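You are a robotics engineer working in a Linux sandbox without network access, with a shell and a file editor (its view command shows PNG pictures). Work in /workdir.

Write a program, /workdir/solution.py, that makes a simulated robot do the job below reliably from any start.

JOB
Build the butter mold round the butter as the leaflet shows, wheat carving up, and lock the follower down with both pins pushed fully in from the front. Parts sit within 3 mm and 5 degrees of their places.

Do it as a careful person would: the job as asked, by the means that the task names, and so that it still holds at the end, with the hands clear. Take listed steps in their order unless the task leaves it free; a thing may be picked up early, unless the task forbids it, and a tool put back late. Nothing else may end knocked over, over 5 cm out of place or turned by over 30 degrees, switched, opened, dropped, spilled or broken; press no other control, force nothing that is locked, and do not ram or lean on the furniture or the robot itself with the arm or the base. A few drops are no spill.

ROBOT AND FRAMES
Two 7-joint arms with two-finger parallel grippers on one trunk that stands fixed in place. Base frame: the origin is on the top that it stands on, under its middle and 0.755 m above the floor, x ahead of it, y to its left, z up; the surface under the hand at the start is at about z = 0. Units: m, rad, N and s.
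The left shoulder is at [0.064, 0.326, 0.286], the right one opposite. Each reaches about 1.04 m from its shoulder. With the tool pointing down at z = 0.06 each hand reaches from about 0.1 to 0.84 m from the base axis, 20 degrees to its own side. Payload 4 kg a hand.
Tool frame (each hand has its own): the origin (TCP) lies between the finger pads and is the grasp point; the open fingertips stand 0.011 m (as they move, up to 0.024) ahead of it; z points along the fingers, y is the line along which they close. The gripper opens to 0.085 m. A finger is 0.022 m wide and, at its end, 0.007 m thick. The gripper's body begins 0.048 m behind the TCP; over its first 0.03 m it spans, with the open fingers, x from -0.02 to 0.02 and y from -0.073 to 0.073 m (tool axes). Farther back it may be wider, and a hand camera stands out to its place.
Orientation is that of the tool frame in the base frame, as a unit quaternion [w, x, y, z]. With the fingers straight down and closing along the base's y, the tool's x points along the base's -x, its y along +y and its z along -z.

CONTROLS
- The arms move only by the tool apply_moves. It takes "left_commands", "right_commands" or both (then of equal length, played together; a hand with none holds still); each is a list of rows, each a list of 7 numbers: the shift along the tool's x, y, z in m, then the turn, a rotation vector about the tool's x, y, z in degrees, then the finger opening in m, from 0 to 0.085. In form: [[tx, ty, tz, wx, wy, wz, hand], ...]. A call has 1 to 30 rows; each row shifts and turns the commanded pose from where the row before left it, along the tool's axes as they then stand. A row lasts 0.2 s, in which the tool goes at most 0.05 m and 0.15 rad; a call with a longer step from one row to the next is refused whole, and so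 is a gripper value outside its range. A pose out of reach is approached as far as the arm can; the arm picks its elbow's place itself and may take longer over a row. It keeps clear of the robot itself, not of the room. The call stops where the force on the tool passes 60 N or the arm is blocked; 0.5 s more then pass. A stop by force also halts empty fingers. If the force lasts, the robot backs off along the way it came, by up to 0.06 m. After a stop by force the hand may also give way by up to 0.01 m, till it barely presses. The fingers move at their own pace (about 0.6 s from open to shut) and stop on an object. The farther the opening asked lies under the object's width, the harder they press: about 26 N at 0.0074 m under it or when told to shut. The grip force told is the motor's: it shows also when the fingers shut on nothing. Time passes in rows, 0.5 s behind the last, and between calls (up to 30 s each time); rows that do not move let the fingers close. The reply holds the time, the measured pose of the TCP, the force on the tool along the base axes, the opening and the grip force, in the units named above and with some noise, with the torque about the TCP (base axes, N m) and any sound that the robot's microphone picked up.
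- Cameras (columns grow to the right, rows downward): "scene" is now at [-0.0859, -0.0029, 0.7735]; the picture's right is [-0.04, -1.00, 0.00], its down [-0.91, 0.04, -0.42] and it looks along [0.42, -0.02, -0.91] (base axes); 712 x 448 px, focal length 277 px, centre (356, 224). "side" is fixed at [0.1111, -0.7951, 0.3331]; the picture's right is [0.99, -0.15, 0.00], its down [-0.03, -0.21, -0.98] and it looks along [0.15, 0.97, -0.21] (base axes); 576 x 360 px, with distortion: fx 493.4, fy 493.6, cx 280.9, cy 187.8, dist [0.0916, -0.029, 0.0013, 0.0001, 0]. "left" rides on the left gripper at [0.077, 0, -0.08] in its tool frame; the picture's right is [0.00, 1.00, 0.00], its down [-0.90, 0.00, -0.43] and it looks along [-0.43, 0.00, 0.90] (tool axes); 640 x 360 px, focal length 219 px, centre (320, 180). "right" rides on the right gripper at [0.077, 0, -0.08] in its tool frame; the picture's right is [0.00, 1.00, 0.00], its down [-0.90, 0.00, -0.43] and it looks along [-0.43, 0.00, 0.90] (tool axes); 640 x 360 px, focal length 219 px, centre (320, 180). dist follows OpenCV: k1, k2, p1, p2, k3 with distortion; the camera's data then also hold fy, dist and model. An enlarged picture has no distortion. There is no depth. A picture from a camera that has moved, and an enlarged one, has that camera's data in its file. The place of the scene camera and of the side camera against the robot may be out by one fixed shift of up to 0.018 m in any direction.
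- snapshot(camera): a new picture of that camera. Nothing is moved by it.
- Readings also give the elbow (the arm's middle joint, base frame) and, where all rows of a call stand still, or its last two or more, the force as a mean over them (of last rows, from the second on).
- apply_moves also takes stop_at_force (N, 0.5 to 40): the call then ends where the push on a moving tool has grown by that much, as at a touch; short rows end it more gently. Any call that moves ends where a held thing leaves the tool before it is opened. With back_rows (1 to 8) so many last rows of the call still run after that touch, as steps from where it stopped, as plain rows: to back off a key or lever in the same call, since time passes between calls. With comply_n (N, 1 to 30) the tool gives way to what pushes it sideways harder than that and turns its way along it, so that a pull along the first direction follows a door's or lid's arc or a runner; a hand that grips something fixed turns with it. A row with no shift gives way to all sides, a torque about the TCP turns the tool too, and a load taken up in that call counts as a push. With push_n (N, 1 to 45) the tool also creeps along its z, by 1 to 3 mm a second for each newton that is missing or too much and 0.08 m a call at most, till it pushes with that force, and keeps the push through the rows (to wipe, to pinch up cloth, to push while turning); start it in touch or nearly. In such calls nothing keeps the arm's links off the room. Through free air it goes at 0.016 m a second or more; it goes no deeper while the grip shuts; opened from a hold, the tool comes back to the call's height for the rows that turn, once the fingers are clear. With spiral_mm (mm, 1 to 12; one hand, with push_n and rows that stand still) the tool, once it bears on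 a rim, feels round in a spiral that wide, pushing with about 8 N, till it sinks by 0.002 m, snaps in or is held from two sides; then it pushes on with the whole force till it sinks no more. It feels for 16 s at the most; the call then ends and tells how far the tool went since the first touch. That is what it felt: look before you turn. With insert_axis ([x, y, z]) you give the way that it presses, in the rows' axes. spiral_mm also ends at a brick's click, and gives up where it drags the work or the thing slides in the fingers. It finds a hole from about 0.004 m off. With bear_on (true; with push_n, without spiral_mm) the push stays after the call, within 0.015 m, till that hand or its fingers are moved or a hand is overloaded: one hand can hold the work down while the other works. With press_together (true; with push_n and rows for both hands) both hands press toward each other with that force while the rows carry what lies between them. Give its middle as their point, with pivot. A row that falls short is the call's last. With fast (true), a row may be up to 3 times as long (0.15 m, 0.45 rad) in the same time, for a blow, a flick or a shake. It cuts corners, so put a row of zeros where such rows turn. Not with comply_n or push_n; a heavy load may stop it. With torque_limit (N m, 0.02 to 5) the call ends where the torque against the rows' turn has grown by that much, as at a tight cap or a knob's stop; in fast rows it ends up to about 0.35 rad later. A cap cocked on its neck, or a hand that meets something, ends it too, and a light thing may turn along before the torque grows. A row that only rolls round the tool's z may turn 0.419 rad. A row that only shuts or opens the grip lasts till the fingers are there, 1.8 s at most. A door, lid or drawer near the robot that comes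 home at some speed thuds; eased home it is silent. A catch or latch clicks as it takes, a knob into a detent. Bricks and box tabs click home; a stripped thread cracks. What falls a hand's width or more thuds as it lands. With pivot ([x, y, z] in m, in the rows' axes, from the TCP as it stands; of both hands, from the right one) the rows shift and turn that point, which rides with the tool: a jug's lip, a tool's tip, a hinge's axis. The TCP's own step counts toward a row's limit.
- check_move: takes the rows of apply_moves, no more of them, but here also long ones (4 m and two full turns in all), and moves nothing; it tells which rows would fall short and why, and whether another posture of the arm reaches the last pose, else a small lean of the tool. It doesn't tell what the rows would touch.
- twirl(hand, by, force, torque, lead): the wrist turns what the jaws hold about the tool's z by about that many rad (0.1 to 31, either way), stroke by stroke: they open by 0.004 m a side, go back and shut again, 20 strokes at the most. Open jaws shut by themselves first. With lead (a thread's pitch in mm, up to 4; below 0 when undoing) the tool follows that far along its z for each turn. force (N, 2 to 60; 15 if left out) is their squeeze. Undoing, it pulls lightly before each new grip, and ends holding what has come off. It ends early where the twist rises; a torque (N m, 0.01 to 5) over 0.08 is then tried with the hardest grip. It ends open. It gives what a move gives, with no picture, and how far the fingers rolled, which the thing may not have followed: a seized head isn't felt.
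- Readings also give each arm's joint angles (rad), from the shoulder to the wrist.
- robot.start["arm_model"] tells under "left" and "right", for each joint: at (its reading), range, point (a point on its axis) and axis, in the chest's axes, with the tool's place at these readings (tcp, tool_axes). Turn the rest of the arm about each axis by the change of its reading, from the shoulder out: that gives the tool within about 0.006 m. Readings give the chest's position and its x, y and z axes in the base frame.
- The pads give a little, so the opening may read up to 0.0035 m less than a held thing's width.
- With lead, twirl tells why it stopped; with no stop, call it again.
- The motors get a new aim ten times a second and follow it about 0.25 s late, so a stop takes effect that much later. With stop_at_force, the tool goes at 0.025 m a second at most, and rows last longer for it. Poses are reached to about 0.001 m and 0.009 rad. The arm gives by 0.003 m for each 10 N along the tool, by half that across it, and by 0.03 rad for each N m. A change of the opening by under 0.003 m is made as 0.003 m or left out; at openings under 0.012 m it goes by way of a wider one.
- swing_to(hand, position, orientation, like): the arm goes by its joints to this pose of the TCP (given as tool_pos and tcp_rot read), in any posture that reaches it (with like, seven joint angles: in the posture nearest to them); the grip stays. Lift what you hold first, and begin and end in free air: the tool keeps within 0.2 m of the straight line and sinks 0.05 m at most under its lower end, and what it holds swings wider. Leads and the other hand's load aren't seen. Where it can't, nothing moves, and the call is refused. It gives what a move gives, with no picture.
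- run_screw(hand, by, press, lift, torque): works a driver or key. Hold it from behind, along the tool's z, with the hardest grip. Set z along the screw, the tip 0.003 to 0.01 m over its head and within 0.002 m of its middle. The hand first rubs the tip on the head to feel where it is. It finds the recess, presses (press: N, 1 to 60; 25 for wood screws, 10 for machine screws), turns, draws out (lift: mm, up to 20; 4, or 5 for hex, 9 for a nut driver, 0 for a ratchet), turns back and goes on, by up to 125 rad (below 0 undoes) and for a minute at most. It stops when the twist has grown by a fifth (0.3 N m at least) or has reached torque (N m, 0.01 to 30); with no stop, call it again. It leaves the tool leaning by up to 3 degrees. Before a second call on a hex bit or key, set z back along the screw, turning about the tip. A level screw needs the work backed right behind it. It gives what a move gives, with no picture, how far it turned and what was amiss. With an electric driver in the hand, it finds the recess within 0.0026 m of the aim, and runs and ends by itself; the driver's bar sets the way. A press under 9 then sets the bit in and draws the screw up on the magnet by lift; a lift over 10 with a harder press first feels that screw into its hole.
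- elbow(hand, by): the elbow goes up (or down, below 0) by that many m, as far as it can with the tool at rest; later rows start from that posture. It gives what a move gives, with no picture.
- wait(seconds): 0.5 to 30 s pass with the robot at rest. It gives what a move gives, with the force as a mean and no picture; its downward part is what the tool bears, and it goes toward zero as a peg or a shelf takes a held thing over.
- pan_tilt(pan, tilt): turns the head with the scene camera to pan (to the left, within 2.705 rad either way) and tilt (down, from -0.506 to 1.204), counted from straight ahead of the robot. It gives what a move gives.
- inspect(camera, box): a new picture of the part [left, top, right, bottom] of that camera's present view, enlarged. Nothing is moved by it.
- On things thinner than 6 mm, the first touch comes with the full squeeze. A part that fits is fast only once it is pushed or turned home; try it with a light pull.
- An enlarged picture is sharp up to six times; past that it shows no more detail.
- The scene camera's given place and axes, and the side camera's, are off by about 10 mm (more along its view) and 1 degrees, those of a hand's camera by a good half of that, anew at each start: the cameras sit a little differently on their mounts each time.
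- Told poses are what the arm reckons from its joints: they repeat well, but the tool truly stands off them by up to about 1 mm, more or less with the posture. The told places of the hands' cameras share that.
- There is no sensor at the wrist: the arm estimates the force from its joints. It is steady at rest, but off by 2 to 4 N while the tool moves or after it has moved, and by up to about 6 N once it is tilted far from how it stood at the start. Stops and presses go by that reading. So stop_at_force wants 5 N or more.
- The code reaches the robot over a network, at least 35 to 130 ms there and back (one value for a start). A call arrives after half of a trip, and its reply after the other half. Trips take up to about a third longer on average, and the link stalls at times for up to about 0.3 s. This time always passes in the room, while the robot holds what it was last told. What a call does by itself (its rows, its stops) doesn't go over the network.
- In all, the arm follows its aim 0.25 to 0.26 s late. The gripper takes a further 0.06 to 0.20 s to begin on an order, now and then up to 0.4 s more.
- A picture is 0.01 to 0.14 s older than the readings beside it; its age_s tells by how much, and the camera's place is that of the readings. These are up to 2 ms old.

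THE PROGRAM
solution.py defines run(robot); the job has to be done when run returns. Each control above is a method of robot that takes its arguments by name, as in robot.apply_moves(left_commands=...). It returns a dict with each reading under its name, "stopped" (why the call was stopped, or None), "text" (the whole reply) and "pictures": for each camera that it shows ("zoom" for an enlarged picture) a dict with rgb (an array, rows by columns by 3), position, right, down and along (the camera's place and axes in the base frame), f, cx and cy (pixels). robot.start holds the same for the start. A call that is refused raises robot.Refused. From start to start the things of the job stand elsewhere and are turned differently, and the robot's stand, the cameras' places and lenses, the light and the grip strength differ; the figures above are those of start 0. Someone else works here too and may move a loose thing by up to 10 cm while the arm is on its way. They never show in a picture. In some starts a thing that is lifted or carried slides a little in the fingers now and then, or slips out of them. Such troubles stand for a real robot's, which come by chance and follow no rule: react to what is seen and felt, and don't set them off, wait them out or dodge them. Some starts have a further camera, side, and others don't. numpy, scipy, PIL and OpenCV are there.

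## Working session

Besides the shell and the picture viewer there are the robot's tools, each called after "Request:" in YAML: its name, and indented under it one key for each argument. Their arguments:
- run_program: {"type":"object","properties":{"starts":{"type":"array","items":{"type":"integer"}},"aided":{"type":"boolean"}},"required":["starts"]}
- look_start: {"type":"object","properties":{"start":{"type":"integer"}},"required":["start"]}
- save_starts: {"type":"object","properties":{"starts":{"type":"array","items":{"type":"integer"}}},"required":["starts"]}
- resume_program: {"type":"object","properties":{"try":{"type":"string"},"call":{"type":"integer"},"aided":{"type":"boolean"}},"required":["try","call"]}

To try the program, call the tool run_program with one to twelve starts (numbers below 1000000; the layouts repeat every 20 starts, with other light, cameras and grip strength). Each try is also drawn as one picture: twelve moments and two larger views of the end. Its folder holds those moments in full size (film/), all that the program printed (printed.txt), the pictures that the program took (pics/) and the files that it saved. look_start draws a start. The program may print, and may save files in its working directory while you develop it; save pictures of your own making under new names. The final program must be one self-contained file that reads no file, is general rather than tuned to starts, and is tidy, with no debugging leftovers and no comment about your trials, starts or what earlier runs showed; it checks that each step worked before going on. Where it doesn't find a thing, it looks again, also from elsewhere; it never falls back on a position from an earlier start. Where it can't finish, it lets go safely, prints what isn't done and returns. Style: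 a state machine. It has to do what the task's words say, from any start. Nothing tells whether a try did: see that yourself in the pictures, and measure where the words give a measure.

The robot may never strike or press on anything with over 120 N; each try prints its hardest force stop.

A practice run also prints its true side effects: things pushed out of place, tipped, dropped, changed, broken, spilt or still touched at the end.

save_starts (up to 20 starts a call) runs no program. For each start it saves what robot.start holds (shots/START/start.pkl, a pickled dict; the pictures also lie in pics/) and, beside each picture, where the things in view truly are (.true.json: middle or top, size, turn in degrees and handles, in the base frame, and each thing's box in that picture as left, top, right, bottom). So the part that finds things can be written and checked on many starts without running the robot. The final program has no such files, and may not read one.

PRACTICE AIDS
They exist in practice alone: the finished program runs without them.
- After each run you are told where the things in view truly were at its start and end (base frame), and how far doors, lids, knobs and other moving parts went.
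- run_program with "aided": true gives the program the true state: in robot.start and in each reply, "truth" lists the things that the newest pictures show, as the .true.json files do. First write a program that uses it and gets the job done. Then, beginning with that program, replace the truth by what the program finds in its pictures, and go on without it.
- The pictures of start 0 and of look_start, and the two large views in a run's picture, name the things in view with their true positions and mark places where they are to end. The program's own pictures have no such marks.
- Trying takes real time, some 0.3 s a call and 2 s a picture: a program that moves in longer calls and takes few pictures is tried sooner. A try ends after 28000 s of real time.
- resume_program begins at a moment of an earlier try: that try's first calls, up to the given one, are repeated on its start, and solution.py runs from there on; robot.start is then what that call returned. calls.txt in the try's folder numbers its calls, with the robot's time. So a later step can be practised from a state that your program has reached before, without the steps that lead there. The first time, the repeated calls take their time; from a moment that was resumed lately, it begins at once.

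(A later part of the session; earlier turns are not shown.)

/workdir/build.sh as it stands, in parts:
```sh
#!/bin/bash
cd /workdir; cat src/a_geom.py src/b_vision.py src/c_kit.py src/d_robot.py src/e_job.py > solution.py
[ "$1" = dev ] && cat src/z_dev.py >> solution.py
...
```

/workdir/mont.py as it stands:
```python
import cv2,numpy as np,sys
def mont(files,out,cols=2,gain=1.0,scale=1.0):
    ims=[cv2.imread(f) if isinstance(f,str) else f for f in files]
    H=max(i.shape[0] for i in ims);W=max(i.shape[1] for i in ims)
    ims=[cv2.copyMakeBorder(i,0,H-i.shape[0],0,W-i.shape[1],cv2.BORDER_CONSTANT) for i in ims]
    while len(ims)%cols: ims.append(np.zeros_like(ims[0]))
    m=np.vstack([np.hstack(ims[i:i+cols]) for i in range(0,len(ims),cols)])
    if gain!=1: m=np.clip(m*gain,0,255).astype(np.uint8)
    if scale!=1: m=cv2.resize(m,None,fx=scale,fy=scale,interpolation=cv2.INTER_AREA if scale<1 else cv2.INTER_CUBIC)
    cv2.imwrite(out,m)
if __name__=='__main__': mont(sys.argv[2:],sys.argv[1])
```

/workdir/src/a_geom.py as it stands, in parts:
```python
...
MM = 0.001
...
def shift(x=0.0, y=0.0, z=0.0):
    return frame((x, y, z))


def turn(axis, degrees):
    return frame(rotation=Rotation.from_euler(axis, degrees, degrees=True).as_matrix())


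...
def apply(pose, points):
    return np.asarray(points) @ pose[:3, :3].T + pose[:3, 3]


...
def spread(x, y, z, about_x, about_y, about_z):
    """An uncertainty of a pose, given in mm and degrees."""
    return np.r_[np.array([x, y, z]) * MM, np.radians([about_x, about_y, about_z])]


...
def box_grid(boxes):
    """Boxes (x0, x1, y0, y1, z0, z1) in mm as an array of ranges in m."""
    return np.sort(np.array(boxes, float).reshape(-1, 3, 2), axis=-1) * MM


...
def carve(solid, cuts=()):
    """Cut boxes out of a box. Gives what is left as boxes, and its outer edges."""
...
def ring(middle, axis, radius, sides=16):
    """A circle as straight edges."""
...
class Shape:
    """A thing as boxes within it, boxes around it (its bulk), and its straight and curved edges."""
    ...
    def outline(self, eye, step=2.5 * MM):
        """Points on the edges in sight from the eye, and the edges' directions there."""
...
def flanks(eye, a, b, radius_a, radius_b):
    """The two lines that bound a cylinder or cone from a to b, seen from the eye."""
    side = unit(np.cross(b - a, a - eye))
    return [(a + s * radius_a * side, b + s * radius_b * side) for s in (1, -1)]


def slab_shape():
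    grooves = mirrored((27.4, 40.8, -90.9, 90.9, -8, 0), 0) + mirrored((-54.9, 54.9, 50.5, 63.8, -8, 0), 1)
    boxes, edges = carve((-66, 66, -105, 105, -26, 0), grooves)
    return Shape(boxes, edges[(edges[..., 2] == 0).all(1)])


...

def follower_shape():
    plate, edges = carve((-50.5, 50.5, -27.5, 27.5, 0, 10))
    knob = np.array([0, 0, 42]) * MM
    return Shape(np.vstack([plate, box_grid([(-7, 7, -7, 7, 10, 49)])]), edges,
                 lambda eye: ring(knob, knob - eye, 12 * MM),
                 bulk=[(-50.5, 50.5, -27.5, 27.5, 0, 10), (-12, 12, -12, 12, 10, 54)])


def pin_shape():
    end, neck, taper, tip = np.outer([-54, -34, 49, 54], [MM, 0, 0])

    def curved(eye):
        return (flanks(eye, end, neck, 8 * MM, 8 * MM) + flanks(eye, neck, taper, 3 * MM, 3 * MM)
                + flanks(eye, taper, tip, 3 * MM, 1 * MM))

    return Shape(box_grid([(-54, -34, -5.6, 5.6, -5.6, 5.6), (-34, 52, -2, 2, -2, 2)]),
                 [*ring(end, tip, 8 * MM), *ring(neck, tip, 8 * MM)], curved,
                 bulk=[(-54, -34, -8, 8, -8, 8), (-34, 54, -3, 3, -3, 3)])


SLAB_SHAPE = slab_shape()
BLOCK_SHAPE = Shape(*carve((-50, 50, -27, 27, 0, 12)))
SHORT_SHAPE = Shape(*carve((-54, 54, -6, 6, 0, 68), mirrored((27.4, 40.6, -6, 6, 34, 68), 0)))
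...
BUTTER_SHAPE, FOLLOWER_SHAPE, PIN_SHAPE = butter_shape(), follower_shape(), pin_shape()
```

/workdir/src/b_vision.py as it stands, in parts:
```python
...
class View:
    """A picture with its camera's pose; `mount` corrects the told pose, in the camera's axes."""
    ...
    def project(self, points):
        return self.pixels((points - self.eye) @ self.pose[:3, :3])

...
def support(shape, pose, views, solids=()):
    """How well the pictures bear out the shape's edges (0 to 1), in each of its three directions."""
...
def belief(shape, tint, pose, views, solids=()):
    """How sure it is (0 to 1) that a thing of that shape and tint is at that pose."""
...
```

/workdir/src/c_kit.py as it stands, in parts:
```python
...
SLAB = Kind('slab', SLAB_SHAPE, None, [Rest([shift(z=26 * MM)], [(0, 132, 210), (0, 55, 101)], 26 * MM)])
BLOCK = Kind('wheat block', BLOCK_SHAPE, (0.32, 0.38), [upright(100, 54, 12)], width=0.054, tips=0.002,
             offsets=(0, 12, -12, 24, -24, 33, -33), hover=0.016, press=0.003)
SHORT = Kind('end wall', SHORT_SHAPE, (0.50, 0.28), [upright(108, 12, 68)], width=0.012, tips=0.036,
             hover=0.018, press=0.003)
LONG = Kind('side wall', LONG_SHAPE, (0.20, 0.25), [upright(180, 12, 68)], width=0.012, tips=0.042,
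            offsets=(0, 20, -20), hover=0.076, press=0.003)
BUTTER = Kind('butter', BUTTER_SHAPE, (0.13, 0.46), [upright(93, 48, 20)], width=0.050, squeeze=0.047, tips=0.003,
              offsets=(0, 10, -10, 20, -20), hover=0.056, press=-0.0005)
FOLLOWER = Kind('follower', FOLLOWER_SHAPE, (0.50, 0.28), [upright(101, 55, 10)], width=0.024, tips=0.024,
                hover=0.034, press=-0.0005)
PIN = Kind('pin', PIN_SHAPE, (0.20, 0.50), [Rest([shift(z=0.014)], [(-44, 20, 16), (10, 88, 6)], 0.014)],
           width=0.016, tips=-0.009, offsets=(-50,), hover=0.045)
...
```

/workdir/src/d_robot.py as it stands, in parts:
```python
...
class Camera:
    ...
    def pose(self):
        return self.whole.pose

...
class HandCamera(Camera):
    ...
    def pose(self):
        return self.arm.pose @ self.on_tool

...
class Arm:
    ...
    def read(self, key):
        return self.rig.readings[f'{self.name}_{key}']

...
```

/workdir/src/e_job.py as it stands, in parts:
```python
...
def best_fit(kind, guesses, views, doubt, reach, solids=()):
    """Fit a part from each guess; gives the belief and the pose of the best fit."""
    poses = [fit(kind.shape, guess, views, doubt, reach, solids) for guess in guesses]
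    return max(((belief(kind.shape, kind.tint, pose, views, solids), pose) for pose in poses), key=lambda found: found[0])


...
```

```bash
cd /workdir; cat > t6.py <<'EOF'
import pickle,glob,json,sys,time
for f in ('a_geom','b_vision','c_kit','d_robot','e_job'): exec(compile(open(f'/workdir/src/{f}.py').read(),f,'exec'))
from mont import mont
np.set_printoptions(precision=2,suppress=True,linewidth=200)
K6=np.array([1e3,1e3,1e3,57.296,57.296,57.296])
KINDS={k.name:k for k in (SLAB,BLOCK,SHORT,LONG,BUTTER,FOLLOWER,PIN)}
def unpack(d):
    rgb=cv2.imdecode(d['png'],1); P=d['pose']
    v=View(dict(rgb=rgb,position=P[:3,3],right=P[:3,0],down=P[:3,1],along=P[:3,2],f=d['f'],cx=d['centre'][0]+.5,cy=d['centre'][1]+.5),covers=d['covers'],grey=d['grey']); v.raw=rgb
    return v
def load(run,n):
    d=pickle.load(open(glob.glob(f'/workdir/runs/{run}*/fit{n}.pkl')[0],'rb')); d['views']=[unpack(v) for v in d['views']]; d['kind']=KINDS[d['kind']]; return d
def draw(view,items,k=1,gain=1.2,solids=(),crop=None):
    im=cv2.resize(np.clip(view.raw[...,::-1].astype(float)*gain,0,255).astype(np.uint8),None,fx=k,fy=k,interpolation=cv2.INTER_CUBIC)
    for i,(shape,T) in enumerate(items):
        P,_,_=view.outline(shape,T,solids)
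        for u in view.project(apply(T,P)): cv2.circle(im,tuple(np.round((u+0.5)*k-0.5).astype(int).tolist()),1 if k>1 else 0,[(0,255,0),(255,0,255),(255,255,0)][i%3],-1)
    return im
def ptxt(pose):
    e = Rotation.from_matrix(pose[:3, :3]).as_euler('ZYX', degrees=True)
    return f'{pose[:3, 3] * 1000} {e}'
def show(run,ns,name,k=1):
    ims=[]
    for n in ns:
        d=load(run,n)
        for v in d['views']: ims.append(draw(v,[(d['kind'].shape,d['pose'])],k,solids=d['solids']))
    H=max(i.shape[0] for i in ims); W=max(i.shape[1] for i in ims); c=2 if len(ims)>1 else 1; r=(len(ims)+c-1)//c
    out=np.zeros((r*H,c*W,3),np.uint8)
    for i,im in enumerate(ims): out[i//c*H:i//c*H+im.shape[0],i%c*W:i%c*W+im.shape[1]]=im
    cv2.imwrite(f'/workdir/v/{name}.png',out)
EOF
python3 -c "
from t6 import *
show('013',[69,70,71,74],'p1')
d=load('013',69); print(d['truth']); print(ptxt(d['guesses'][0]), ptxt(d['views'][0].pose))
"; head -c 9000 runs/013_start4/log.txt | cut -c1-170
```

```text
[{'name': 'locking pin', 'centre': [0.236, -0.14, 0.03], 'size': [0.016, 0.016, 0.108], 'yaw': -90.0, 'tilt': 90, 'foot_top_z': [0.022, 0.038]}, {'name': 'locking pin', 'centre': [0.236, -0.215, 0.03], 'size': [0.016, 0.016, 0.108], 'yaw': -90.0, 'tilt': 90, 'foot_top_z': [0.022, 0.038]}]
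[ 239.5  -218.59   24.68] [ 0.58 -1.91  0.  ] [ 265.55 -173.7   220.19] [-89.53  -0.07 156.99]
prepare #0 t=0.0 real=0    
find_slab #6 t=19.1 real=10    
    search slab 0.06 [(0.74, 260, 34, 34)]
    search slab 0.06 [(0.64, 264, 32, 35), (0.53, 264, 43, 33)]
find_part #34 t=116.0 real=101 the wheat block   
    search wheat block 0.22 [(0.8, 196, 317, 9), (0.74, 187, 318, 8), (0.66, 415, -188, 15), (0.62, 415, -148, 15)]
    search end wall 0.22 [(0.88, 358, 251, 8), (0.87, 358, 316, 8)]
    search butter 0.22 [(0.98, 391, 95, 8), (0.72, 382, 95, 9), (0.71, 388, 84, 13), (0.7, 395, 94, 11)]
    search side wall 0.22 [(0.87, 332, -187, 12), (0.87, 395, -186, 12), (0.69, 390, -182, 7), (0.52, 356, -178, 11)]
    search follower 0.22 [(0.84, 300, 185, 11), (0.58, 301, 171, 11), (0.55, 299, 194, 12), (0.53, 324, 209, 12)]
plan_grasp #35 t=116.0 real=118    
    check: right hand would fall short: row 7, 8, 9, 10, 11, 12, 13, 14 (row 7: the arm would meet the other arm; short by 0.006 m and 0.035 rad; another posture
approach #37 t=116.0 real=126  ('right', 0, 0, 0, 0)  
    [1] approach wheat block 0.90  [196.1 316.1  12.8] [178.3  -0.8  -5. ] err [ 0.2 -1.4  0.8] (true yaw 178.0 tilt 0)
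    search wheat block 0.02 [(0.9, 196, 316, 13), (0.59, 204, 316, 13)]
take #41 t=144.1 real=131   ('[195.9 316.3  11.7] [178.1  -0.3  -4.5]', 'err [-0.1 -1.1 -0.3] (true yaw 178.0 tilt 0)') 
    move right True off [ 0.1  0.3 -0.1] 0.1 [0.6, 0.2, 0.2] 
    [2] take wheat block 0.95  [195.8 316.1  11.9] [177.9  -0.1  -4.1] err [-0.2 -1.4 -0.1] (true yaw 178.0 tilt 0)
carry #44 t=148.0 real=134    (0.0543, 23.4)
insert #48 t=155.7 real=140    (0.0543, 24.0)
    [3] measure_slab slab 0.96  [265.1  29.   38. ] [0. 0. 0.] err [ 0.1 -1.  -0. ] (true yaw -90.0 tilt 0)
    [4] measure_hold wheat block 0.75 [0.94, 0.59] [266.1  26.8  81.9] [-90.2   0.8   0.3] err [ 0.1 -1.3 -1.1] (true yaw -90.0 tilt 5)
    [5] measure_slab slab 0.96  [265.1  28.9  38. ] [ 0.1 -0.  -0. ] err [ 0.1 -1.1  0. ] (true yaw -90.0 tilt 0)
    [6] measure_hold wheat block 0.79 [0.93, 0.67] [265.2  29.9  54.4] [-90.    0.5  -0.1] err [ 0.2 -1.1 -0.6] (true yaw -90.0 tilt 4)
    #54 apply_moves stopped: stopped in row 6 (right hand): the force on the tool changed by as much as was asked; the comma
    move right False off [-0.1  0.5  4. ] 0.4 [0.4, 0.0, 0.7] 
let_go #54 t=162.7 real=150    
check #57 t=166.3 real=152    
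    [7] measure_slab slab 0.95  [265.   28.9  37.9] [ 0.1 -0.  -0. ] err [-0.  -1.2 -0.1] (true yaw -90.0 tilt 0)
    [8] check wheat block 0.91 [0.82, 0.98] [264.9  29.4  38.2] [-89.4  -0.    0.1] err [-0.1 -0.6  0.2] (true yaw -90.0 tilt 0)
find_part #59 t=166.3 real=155 the right end wall   
plan_grasp #63 t=177.1 real=161    
approach #64 t=177.1 real=162  ('left', 0, 0, 0, 1)  
    [9] approach end wall 0.90  [353.8 248.9  10.5] [0.1 0.3 0.2] err [-1.  -1.2 -1.5] (true yaw 0.0 tilt 0)
    search end wall 0.02 []
take #68 t=184.7 real=167   ('[353.9 248.7  10.9] [0.  0.3 0.1]', 'err [-0.9 -1.3 -1.1] (true yaw 0.0 tilt 0)') 
    move left True off [ 0.2  0.2 -0.2] 0.3 [1.0, 0.7, 2.0] 
    [10] take end wall 0.86  [353.9 248.7  10.6] [ 0.1  0.3 -0. ] err [-0.9 -1.3 -1.4] (true yaw 0.0 tilt 0)
carry #71 t=188.6 real=170    (0.012, 23.7)
insert #75 t=195.6 real=175    (0.012, 23.3)
    [11] measure_slab slab 0.85  [264.3  28.6  37.9] [ 0. -0. -0.] err [-0.7 -1.4 -0.1] (true yaw -90.0 tilt 0)
    [12] measure_hold end wall 0.82 [0.85, 0.72] [265.8 -29.3  80.7] [179.7   0.1  -0.1] err [-0.3 -1.4  0.7] (true yaw 0.0 tilt 0)
    [13] measure_slab slab 0.92  [264.   28.8  37.9] [ 0.1 -0.  -0. ] err [-1.  -1.2 -0.1] (true yaw -90.0 tilt 0)
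    [14] measure_hold end wall 0.88 [0.85, 0.87] [263.8 -27.8  47.8] [-179.8    0.2   -0.1] err [-1.3 -0.8 -0.2] (true yaw 0.0 tilt 0)
    #81 apply_moves stopped: stopped in row 6 (left hand): the force on the tool changed by as much as was asked; the comman
    move left False off [ 0.3 -0.   3.1] 0.1 [-0.3, 0.0, 0.6] 
let_go #81 t=204.1 real=189    
check #84 t=207.6 real=191    
    [15] measure_slab slab 0.82  [264.2  28.5  37.7] [-0. -0.  0.] err [-0.8 -1.5 -0.3] (true yaw -90.0 tilt 0)
    [16] check end wall 0.92 [0.96, 0.89] [264.5 -28.7  29.5] [-179.7   -0.1    0. ] err [-0.4 -1.7 -0.5] (true yaw 0.0 tilt 0)
find_part #86 t=207.6 real=193 the left end wall   
plan_grasp #90 t=216.8 real=199    
approach #91 t=216.8 real=200  ('left', 0, 0, 0, 1)  
    [17] approach end wall 0.88  [353.8 314.2  10.6] [0.1 0.1 0.1] err [-1.2 -0.9 -1.4] (true yaw 0.0 tilt 0)
    search end wall 0.02 []
take #95 t=224.2 real=204   ('[354.1 313.8  11.8] [-0.  -0.   0.1]', 'err [-0.9 -1.3 -0.2] (true yaw 0.0 tilt 0)') 
    move left True off [-0.2  0.2  0.2] 0.3 [-1.2, 0.0, 1.7] 
    [18] take end wall 0.85  [354.2 313.6  11.6] [0.  0.1 0. ] err [-0.7 -1.4 -0.4] (true yaw 0.0 tilt 0)
carry #98 t=228.2 real=207    (0.012, 23.4)
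insert #102 t=235.1 real=213    (0.012, 23.9)
    [19] measure_slab slab 0.76  [264.5  28.3  38. ] [ 0.  -0.1 -0. ] err [-0.5 -1.7 -0. ] (true yaw -90.0 tilt 0)
    [20] measure_hold end wall 0.74 [0.78, 0.71] [264.4  85.1  77.8] [179.7   0.3  -0.5] err [-0.8 -1.2  0.8] (true yaw 0.0 tilt 0)
    [21] measure_slab slab 0.91  [264.2  28.6  37.8] [-0.1 -0.1 -0. ] err [-0.8 -1.4 -0.2] (true yaw -90.0 tilt 0)
    [22] measure_hold end wall 0.76 [0.86, 0.67] [264.9  85.5  47.4] [-179.8    0.2    0.2] err [-0.2 -1.4 -0.6] (true yaw 1.0 tilt 1)
    #108 apply_moves stopped: stopped in row 6 (left hand): the force on the tool changed by as much as was asked; the comman
    move left False off [0.  0.8 2.9] 0.2 [0.7, -0.4, 1.5] 
let_go #108 t=243.2 real=225    
check #111 t=246.7 real=227    
    [23] measure_slab slab 0.80  [264.4  28.5  37.7] [-0.1 -0.1 -0. ] err [-0.6 -1.5 -0.3] (true yaw -90.0 tilt 0)
    [24] check end wall 0.91 [0.93, 0.77] [264.9  85.4  29.6] [179.9   0.   -0. ] err [-0.2 -1.6 -0.4] (true yaw 0.0 tilt 0)
find_part #113 t=246.7 real=229 the butter   
plan_grasp #117 t=255.7 real=235    
approach #118 t=255.7 real=236  ('left', 0, 0, 0, 0)  
    [25] approach butter 0.59  [388.9  91.5  16.6] [89.6  5.5 -0.6] err [ 0.8 -2.4  4.6] (true yaw -90.0 tilt 0)
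    search butter 0.02 [(0.94, 388, 94, 10), (0.64, 388, 83, 10), (0.6, 376, 94, 12)]
take #122 t=265.5 real=241   ('[387.6  94.   10.8] [89.9  0.1 -1.2]', 'err [-0.6 -1.  -1.2] (true yaw -90.0 tilt 0)') 
find_part #122 t=265.5 real=241 the butter   
plan_grasp #125 t=273.3 real=246    
approach #126 t=273.3 real=247  ('left', 10, 0, 0, 0)  
    [26] approach butter 0.99  [387.   93.6  11.1] [90.1  0.2 -0.5] err [-1.1 -1.3 -0.9] (true yaw -90.0 tilt 0)
    search butter 0.02 [(0.99, 387, 94, 11), (0.79, 400, 93, 13), (0.74, 387, 83, 13)]
take #130 t=283.0 real=253   ('[386.7  93.6  11.6] [90.1 -0.3  2.7]', 'err [-0.8 -1.4 -0.4] (true yaw -90.0 tilt 0)') 
    move left True off [ 0.4 -0.6 -0.9] 0.3 [0.5, 0.5, 2.4] 
    [27] take butter 0.97  [386.9  93.9  11.5] [90.3 -0.3  2.6] err [-0.6 -1.2 -0.5] (true yaw -90.0 tilt 0)
carry #133 t=286.2 real=255    (0.0489, 4.1)
insert #137 t=292.0 real=260    (0.0484, 3.5)
    [28] measure_slab slab 0.94  [264.2  28.6  37.7] [ 0.  -0.1 -0. ] err [-0.8 -1.4 -0.3] (true yaw -90.0 tilt 0)
    [29] measure_hold butter 0.73 [0.65, 0.81] [265.2  29.1 135.5] [90.3  0.5 -0.1] err [ 0.1 -1.8 -0.5] (true yaw -90.0 tilt 1)
    [30] measure_slab slab 0.94  [264.2  28.2  37.8] [ 0.1 -0.1 -0. ] err [-0.8 -1.8 -0.2] (true yaw -90.0 tilt 0)
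    [31] measure_hold butter 0.72 [0.67, 0.77] [263.8  27.9 105.7] [89.8  0.3 -0.1] err [ 0.8 -2.1  0.7] (true yaw -90.0 tilt 1)
    move left True off [ 0.  -0.7 -0. ] 0.4 [0.5, -0.5, -0.2] 
let_go #143 t=299.8 real=270    
check #146 t=303.4 real=273    
    [32] measure_slab slab 0.94  [264.1  28.2  38. ] [ 0.  -0.1  0. ] err [-0.8 -1.8  0. ] (true yaw -90.0 tilt 0)
    [33] check butter 0.97 [0.98, 0.96] [263.   27.2  51. ] [90.3  0.8 -0.2] err [-1.  -2.6  1. ] (true yaw -90.0 tilt 0)
find_part #148 t=303.4 real=275 the back wall   
plan_grasp #152 t=314.2 real=281    
approach #153 t=314.2 real=282  ('left', 0, 0, 0, 0)  
    [34] approach side wall 0.92  [ 329.7 -186.5   14.5] [90.  -0.  -0.9] err [-0.8 -1.5  2.5] (true yaw -90.0 tilt 0)
    search side wall 0.02 [(0.61, 331, -195, 11), (0.55, 320, -183, 16)]
take #157 t=324.2 real=288   ('[ 329.8 -186.4   14. ] [90.1 -0.3 -0.9]', 'err [-0.7 -1.5  2. ] (true yaw -90.0 tilt 0)') 
    move left True off [ 0.2 -0.2 -0.6] 0.3 [0.4, 0.0, 2.1] 
    [35] take side wall 0.99  [ 329.9 -186.7   14.4] [89.9  0.1 -0.9] err [-0.6 -1.6  2.4] (true yaw -90.0 tilt 0)
carry #160 t=328.1 real=291    (0.012, 23.8)
insert #164 t=334.3 real=296    (0.012, 23.8)
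    [36] measure_slab slab 0.97  [264.   28.6  38. ] [ 0.  -0.1  0. ] err [-0.9 -1.4 -0. ] (true yaw -90.0 tilt 0)
    [37] measure_hold side wall 0.91 [0.93, 0.91] [296.4  28.3 134.2] [90.4 -0.1 -0.2] err [-0.7 -1.8  1.2] (true yaw -90.0 tilt 0)
    [38] measure_slab slab 0.94  [264.   28.3  38.1] [-0.1 -0.1  0. ] err [-1.  -1.7  0.1] (true yaw -90.0 tilt 0)
    [39] measure_hold side wall 0.94 [0.99, 0.93
```

View /workdir/v/p1.png

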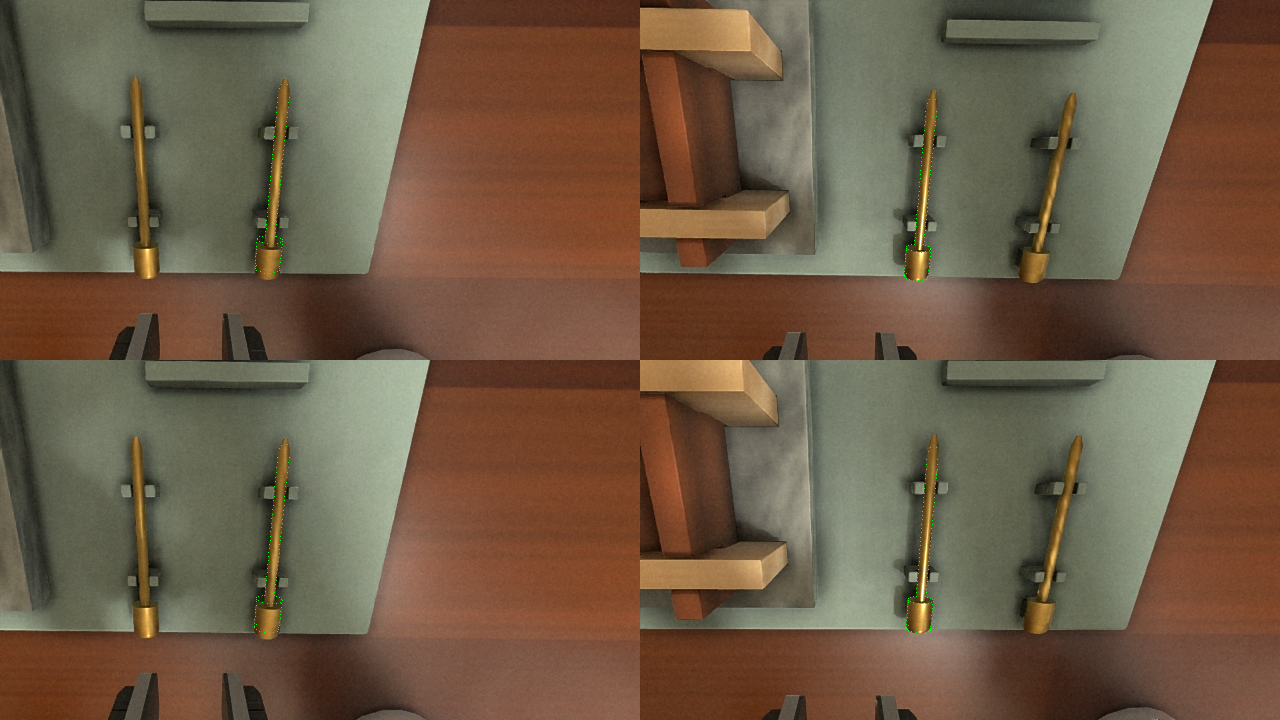

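```bash
cd /workdir; python3 -c "
from t6 import *
ims=[]
for n,y in ((69,-0.2163),(70,-0.1413)):
    d=load('013',n); v=d['views'][0]; T=shift(0.2355,y,0.030)
    im=draw(v,[(PIN_SHAPE,T)],5); im0=draw(v,[],5); c=(v.project(T[:3,3])*5).astype(int)
    ims+= [i[max(0,c[1]-560):c[1]+560,c[0]-150:c[0]+150] for i in (im,im0)]
cv2.imwrite('v/p2.png',np.hstack(ims))
"
```

```text
(no output)
```

View /workdir/v/p2.png

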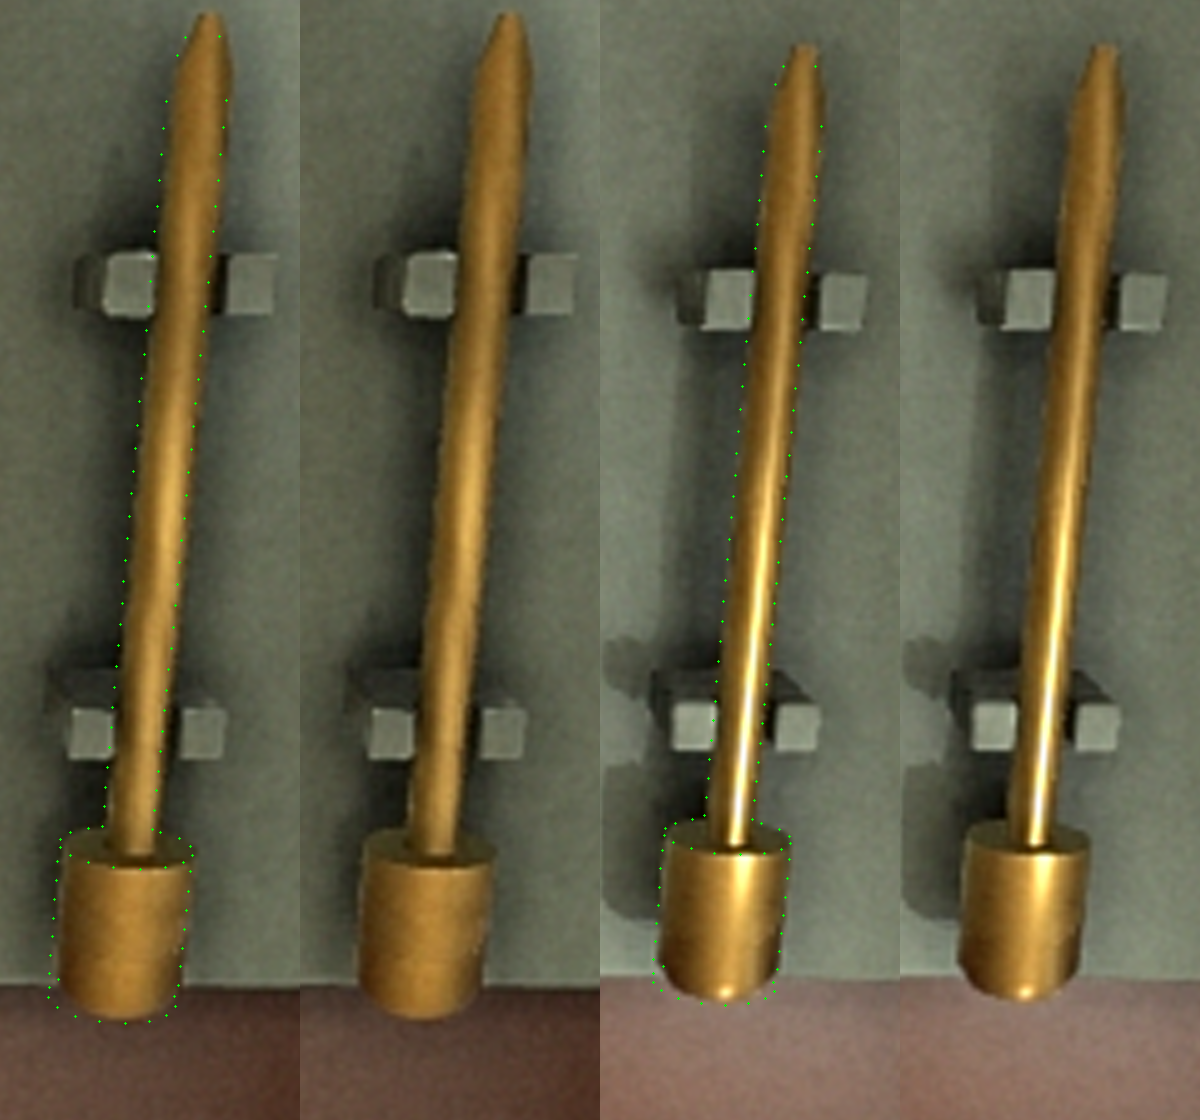

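```bash
cd /workdir; python3 -c "
from t6 import *
show('013',[58,60,64],'p1')
show('013',[52,53,54,61],'p2')
"
```

```text
(no output)
```

View /workdir/v/p1.png

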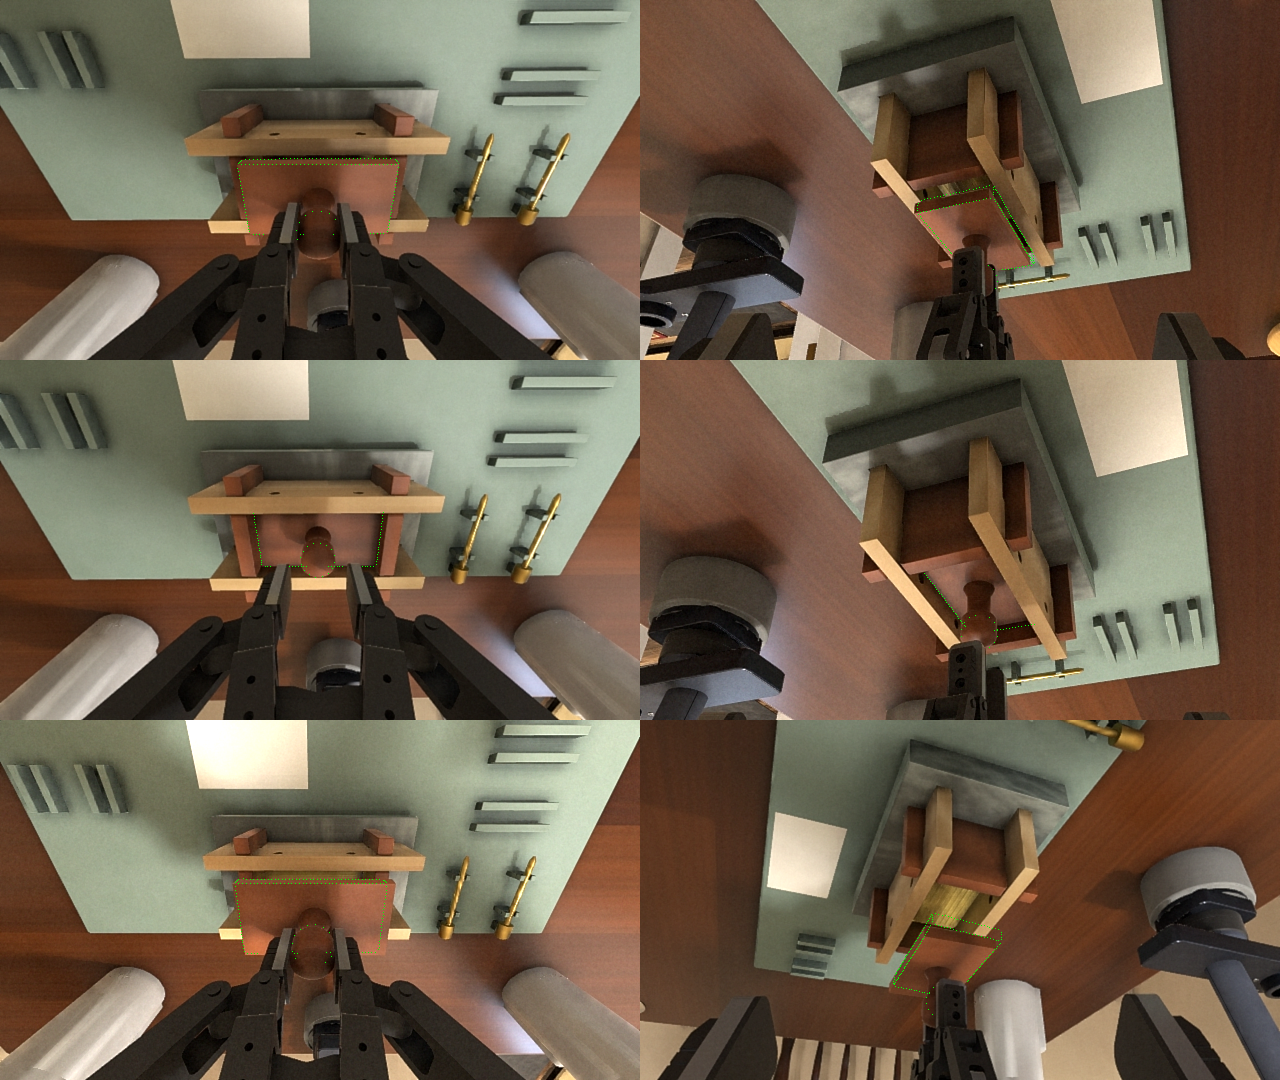

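View /workdir/v/p2.png

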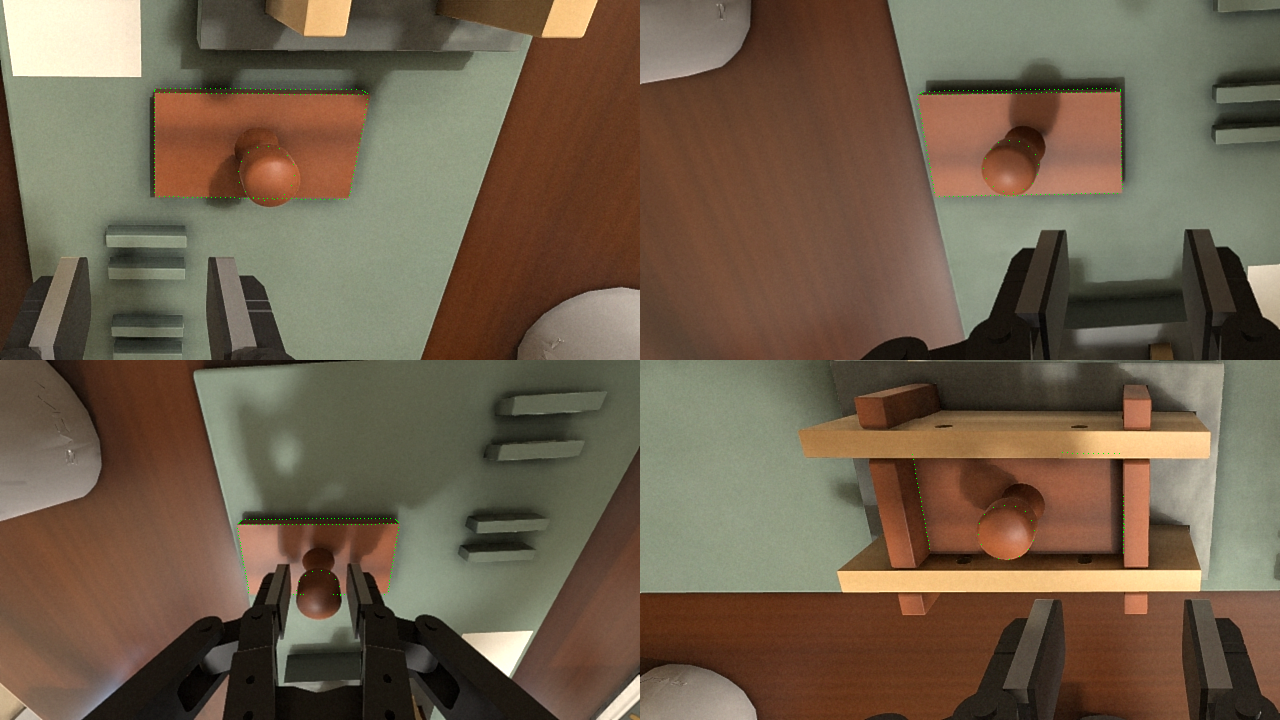

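```bash
cd /workdir; ls runs/013_start4 | grep -v fit; ls runs/013_start4/pics | grep png | wc -l; ls runs/013_start4/pics | grep png | head -40 | tr '\n' ' '; head -70 runs/013_start4/calls.txt | cut -c1-120; du -sh runs; df -h /workdir | tail -1
```

```text
calls.txt
film
film.png
log.txt
pics
printed.txt
solution.py
129
000_left.png 000_right.png 000_scene.png 000_side.png 002_scene.png 009_zoom.png 012_left.png 015_left.png 018_left.png 021_left.png 024_left.png 027_left.png 032_right.png 035_right.png 038_right.png 041_right.png 044_right.png 047_right.png 050_zoom.png 051_zoom.png 056_zoom.png 059_zoom.png 061_right.png 068_right.png 069_zoom.png 071_right.png 072_zoom.png 078_right.png 079_zoom.png 084_zoom.png 087_zoom.png 089_zoom.png 092_left.png 098_left.png 099_zoom.png 102_left.png 103_zoom.png 108_left.png 109_zoom.png 114_zoom.png 1 1.2 s pan_tilt
2 1.2 s snapshot
3 7.8 s apply_moves
4 10.2 s apply_moves
5 16.7 s apply_moves
6 19.1 s apply_moves
7 19.1 s inspect
8 33.0 s apply_moves
9 33.1 s snapshot
10 39.8 s apply_moves
11 39.9 s snapshot
12 45.2 s apply_moves
13 45.3 s snapshot
14 51.0 s apply_moves
15 51.0 s snapshot
16 56.2 s apply_moves
17 56.3 s snapshot
18 63.0 s apply_moves
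19 63.0 s snapshot
20 71.9 s apply_moves
21 77.2 s apply_moves
22 77.2 s snapshot
23 83.7 s apply_moves
24 83.8 s snapshot
25 89.1 s apply_moves
26 89.1 s snapshot
27 94.8 s apply_moves
28 94.9 s snapshot
29 100.2 s apply_moves
30 100.2 s snapshot
31 107.0 s apply_moves
32 107.1 s snapshot
33 116.0 s apply_moves
34 116.1 s inspect
35 119.2 s inspect
36 135.7 s check_move
37 135.7 s check_move
38 141.2 s apply_moves
39 141.3 s inspect
40 144.1 s apply_moves
41 144.2 s inspect
42 146.2 s apply_moves
43 146.3 s snapshot
44 148.0 s apply_moves
45 149.2 s apply_moves
46 153.5 s apply_moves
47 153.6 s check_move
48 155.7 s apply_moves
49 155.8 s snapshot
50 156.1 s inspect
51 159.0 s apply_moves
52 159.1 s snapshot
53 159.4 s inspect
54 162.7 s apply_moves
55 163.6 s apply_moves
56 165.0 s apply_moves
57 166.3 s apply_moves
58 166.4 s snapshot
59 166.8 s inspect
60 169.9 s apply_moves
61 175.9 s apply_moves
62 177.1 s apply_moves
63 177.1 s inspect
64 178.1 s check_move
65 181.9 s apply_moves
66 181.9 s inspect
67 184.7 s apply_moves
68 184.7 s inspect
69 187.5 s apply_moves
70 187.5 s snapshot
635M	runs
/dev/vda        252G  2.1G   80G   3% /
```

```bash
cd /workdir; python3 - <<'EOF'
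import re
s=open('src/a_geom.py').read()
old=s[s.index('def follower_shape():'):s.index('SLAB_SHAPE = slab_shape()')]
new='''def follower_shape():
    plate, edges = carve((-50.5, 50.5, -27.5, 27.5, 0, 10))
    knob = np.array([0, 0, 42]) * MM
    return Shape(np.vstack([plate, box_grid([(-5, 5, -5, 5, 10, 34), (-6.5, 6.5, -6.5, 6.5, 35.5, 48.5)])]), edges,
                 lambda eye: ring(knob, knob - eye, 11.9 * MM, 48),
                 bulk=[(-50.5, 50.5, -27.5, 27.5, 0, 10), (-12, 12, -12, 12, 10, 54)])


def pin_shape():
    end, neck, taper, tip = np.outer([-54, -34, 48, 54], [MM, 0, 0])
    head, shaft, point = 7.7 * MM, 2.8 * MM, 1.3 * MM

    def curved(eye):
        return (flanks(eye, end, neck, head, head) + flanks(eye, neck, taper, shaft, shaft)
                + flanks(eye, taper, tip, shaft, point))

    return Shape(box_grid([(-54, -34, -5.4, 5.4, -5.4, 5.4), (-34, 49, -1.9, 1.9, -1.9, 1.9), (49, 54, -0.9, 0.9, -0.9, 0.9)]),
                 [*ring(end, tip, head, 24), *ring(neck, tip, head, 24), *ring(tip, tip, point, 12)], curved,
                 bulk=[(-54, -34, -8, 8, -8, 8), (-34, 54, -3, 3, -3, 3)])


'''
s=s.replace(old,new)
open('src/a_geom.py','w').write(s)
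EOF
cat > t7.py <<'EOF'
from t6 import *
def versus(d, pose):
    kind=d['kind']; b = kind.shape.corners; c = apply(pose, (b.min(0) + b.max(0)) / 2)
    t = min(d['truth'], key=lambda t: np.linalg.norm(t['centre'] - c))
    return f"err {(c - t['centre']) * 1000}"
if __name__=='__main__':
  for n in [52,53,54,56,58,60,61,62,64,66,68,69,70,71,73,74,75]:
    d=load('013',n); k=d['kind']; t=time.time()
    s,p=best_fit(k,d['guesses'],d['views'],d['doubt'],d['reach'],d['solids'])
    print(n,k.name,round(s,2),ptxt(p),versus(d,p),'old',versus(d,d['pose']),round(time.time()-t,1))
EOF
python3 t7.py
```

```text
52 follower 0.8 [299.07 184.65  10.18] [0.3  1.42 2.21] err [-0.26 -1.38 -1.85] old err [-0.23 -1.38 -1.55] 0.1
53 follower 0.69 [233.58 239.79  14.08] [177.68   1.14  -1.75] err [ 0.01 -1.02  2.06] old err [ 0.33 -0.93  0.32] 0.1
54 follower 0.66 [233.52 238.76  11.88] [177.5    0.08   1.05] err [ 0.51 -0.75 -0.12] old err [ 0.46 -0.75 -0.12] 0.1
56 follower 0.7 [266.12  28.14 136.52] [90.25 -0.47 -1.14] err [-0.42 -1.09  0.51] old err [-0.45 -1.11  0.48] 1.7
58 follower 0.73 [266.21  28.91 106.06] [89.73 -0.36  0.24] err [ 0.32 -1.26  0.06] old err [ 0.34 -1.25  0.05] 1.7
60 follower 0.61 [267.53  27.95  75.35] [90.52  0.97 -1.95] err [ 0.61 -1.6   3.33] old err [ 0.7  -1.5   3.19] 0.8
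61 follower 0.66 [265.42  28.02  73.5 ] [89.02  1.35 -1.94] err [-1.48 -1.33  1.48] old err [-1.56 -1.37  1.1 ] 0.1
62 follower 0.59 [262.16  27.81  71.77] [90.54 -0.35  0.06] err [-3.81 -2.35 -0.23] old err [-4.32 -2.14 -0.43] 0.1
64 follower 0.59 [267.59  29.3  127.95] [89.31 -2.01  3.58] err [-2.73 -0.67 -8.12] old err [-2.82 -0.72 -8.01] 1.7
66 follower 0.58 [266.6   29.08 108.93] [89.44 -1.64 -0.33] err [-2.56 -0.69 -5.09] old err [-2.54 -1.89 -4.45] 1.8
68 follower 0.68 [265.75  28.08  71.62] [89.58 -0.09 -1.61] err [-0.01 -1.96 -0.39] old err [ 0.15 -1.85 -0.33] 0.8
69 pin 0.74 [ 236.62 -218.7    21.64] [-0.02 -0.07 -0.06] err [ 0.62 -3.7  -8.36] old err [  0.05  -4.08 -10.26] 0.1
70 pin 0.73 [ 234.8  -141.89   28.2 ] [ 0.24 -0.78 -0.07] err [-1.2  -1.89 -1.8 ] old err [-2.63 -2.91 -6.68] 0.1
71 pin 0.72 [ 236.32 -218.41   22.01] [-0.03 -0.2  -0.02] err [ 0.32 -3.41 -7.99] old err [ -0.24  -3.91 -10.39] 0.1
73 pin 0.53 [ 231.13 -143.26   22.25] [ 0.17 -1.1   0.  ] err [-4.87 -3.26 -7.75] old err [-5.42 -3.34 -7.81] 0.1
74 pin 0.76 [ 233.74 -142.74   24.65] [ 0.29 -1.02 -0.06] err [-2.26 -2.74 -5.35] old err [-3.41 -3.65 -9.57] 0.1
75 pin 0.83 [ 236.32 -218.83   19.58] [ 0.24 -1.52  0.08] err [  0.32  -3.83 -10.42] old err [ -0.07  -4.16 -12.03] 0.1
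```

```bash
cd /workdir; python3 -c "
from t7 import *
ims=[]
for n in (60,64):
  d=load('013',n); k=d['kind']; t=d['truth'][0]; print(t)
  T=shift(*t['centre'])@shift(0,-0.0014,-0.027)@turn('z',90)
  s,p=best_fit(k,[T],d['views'],spread(1,1,1,1,1,1),2*MM,d['solids']); print(s,ptxt(p),[belief(k.shape,k.tint,p,[v],d['solids']) for v in d['views']],[support(k.shape,p,[v],d['solids']) for v in d['views']])
  row=[]
  for v in d['views']:
    im=draw(v,[(k.shape,p),(k.shape,d['pose'])],4,1.6,d['solids']); c=(v.project(apply(T,[0,0,0.02]))*4).astype(int); im=np.pad(im,((400,400),(400,400),(0,0)))
    row.append(im[c[1]+400-280:c[1]+400+280,c[0]+400-350:c[0]+400+350])
  ims.append(np.hstack(row))
cv2.imwrite('v/p2.png',np.vstack(ims))
"
```

```text
{'name': 'follower', 'centre': [0.266, 0.03, 0.099], 'size': [0.101, 0.055, 0.054], 'yaw': -90.0, 'tilt': 0, 'foot_top_z': [0.072, 0.126]}
0.560336212434655 [266.39  28.61  72.04] [89.85  0.06  0.04] [np.float64(0.6237448008237242), np.float64(0.45277415195163356)] [np.float64(0.6237448008237242), np.float64(0.694500117780554)]
{'name': 'follower', 'centre': [0.272, 0.029, 0.163], 'size': [0.101, 0.055, 0.054], 'yaw': -90.0, 'tilt': 1, 'foot_top_z': [0.135, 0.191]}
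0.6228857904556776 [271.4   27.05 136.15] [90.42  0.46 -0.11] [np.float64(0.8647933378069919), np.float64(0.42750309043556434)] [np.float64(0.8647933378069919), np.float64(0.42750309043556434)]
```

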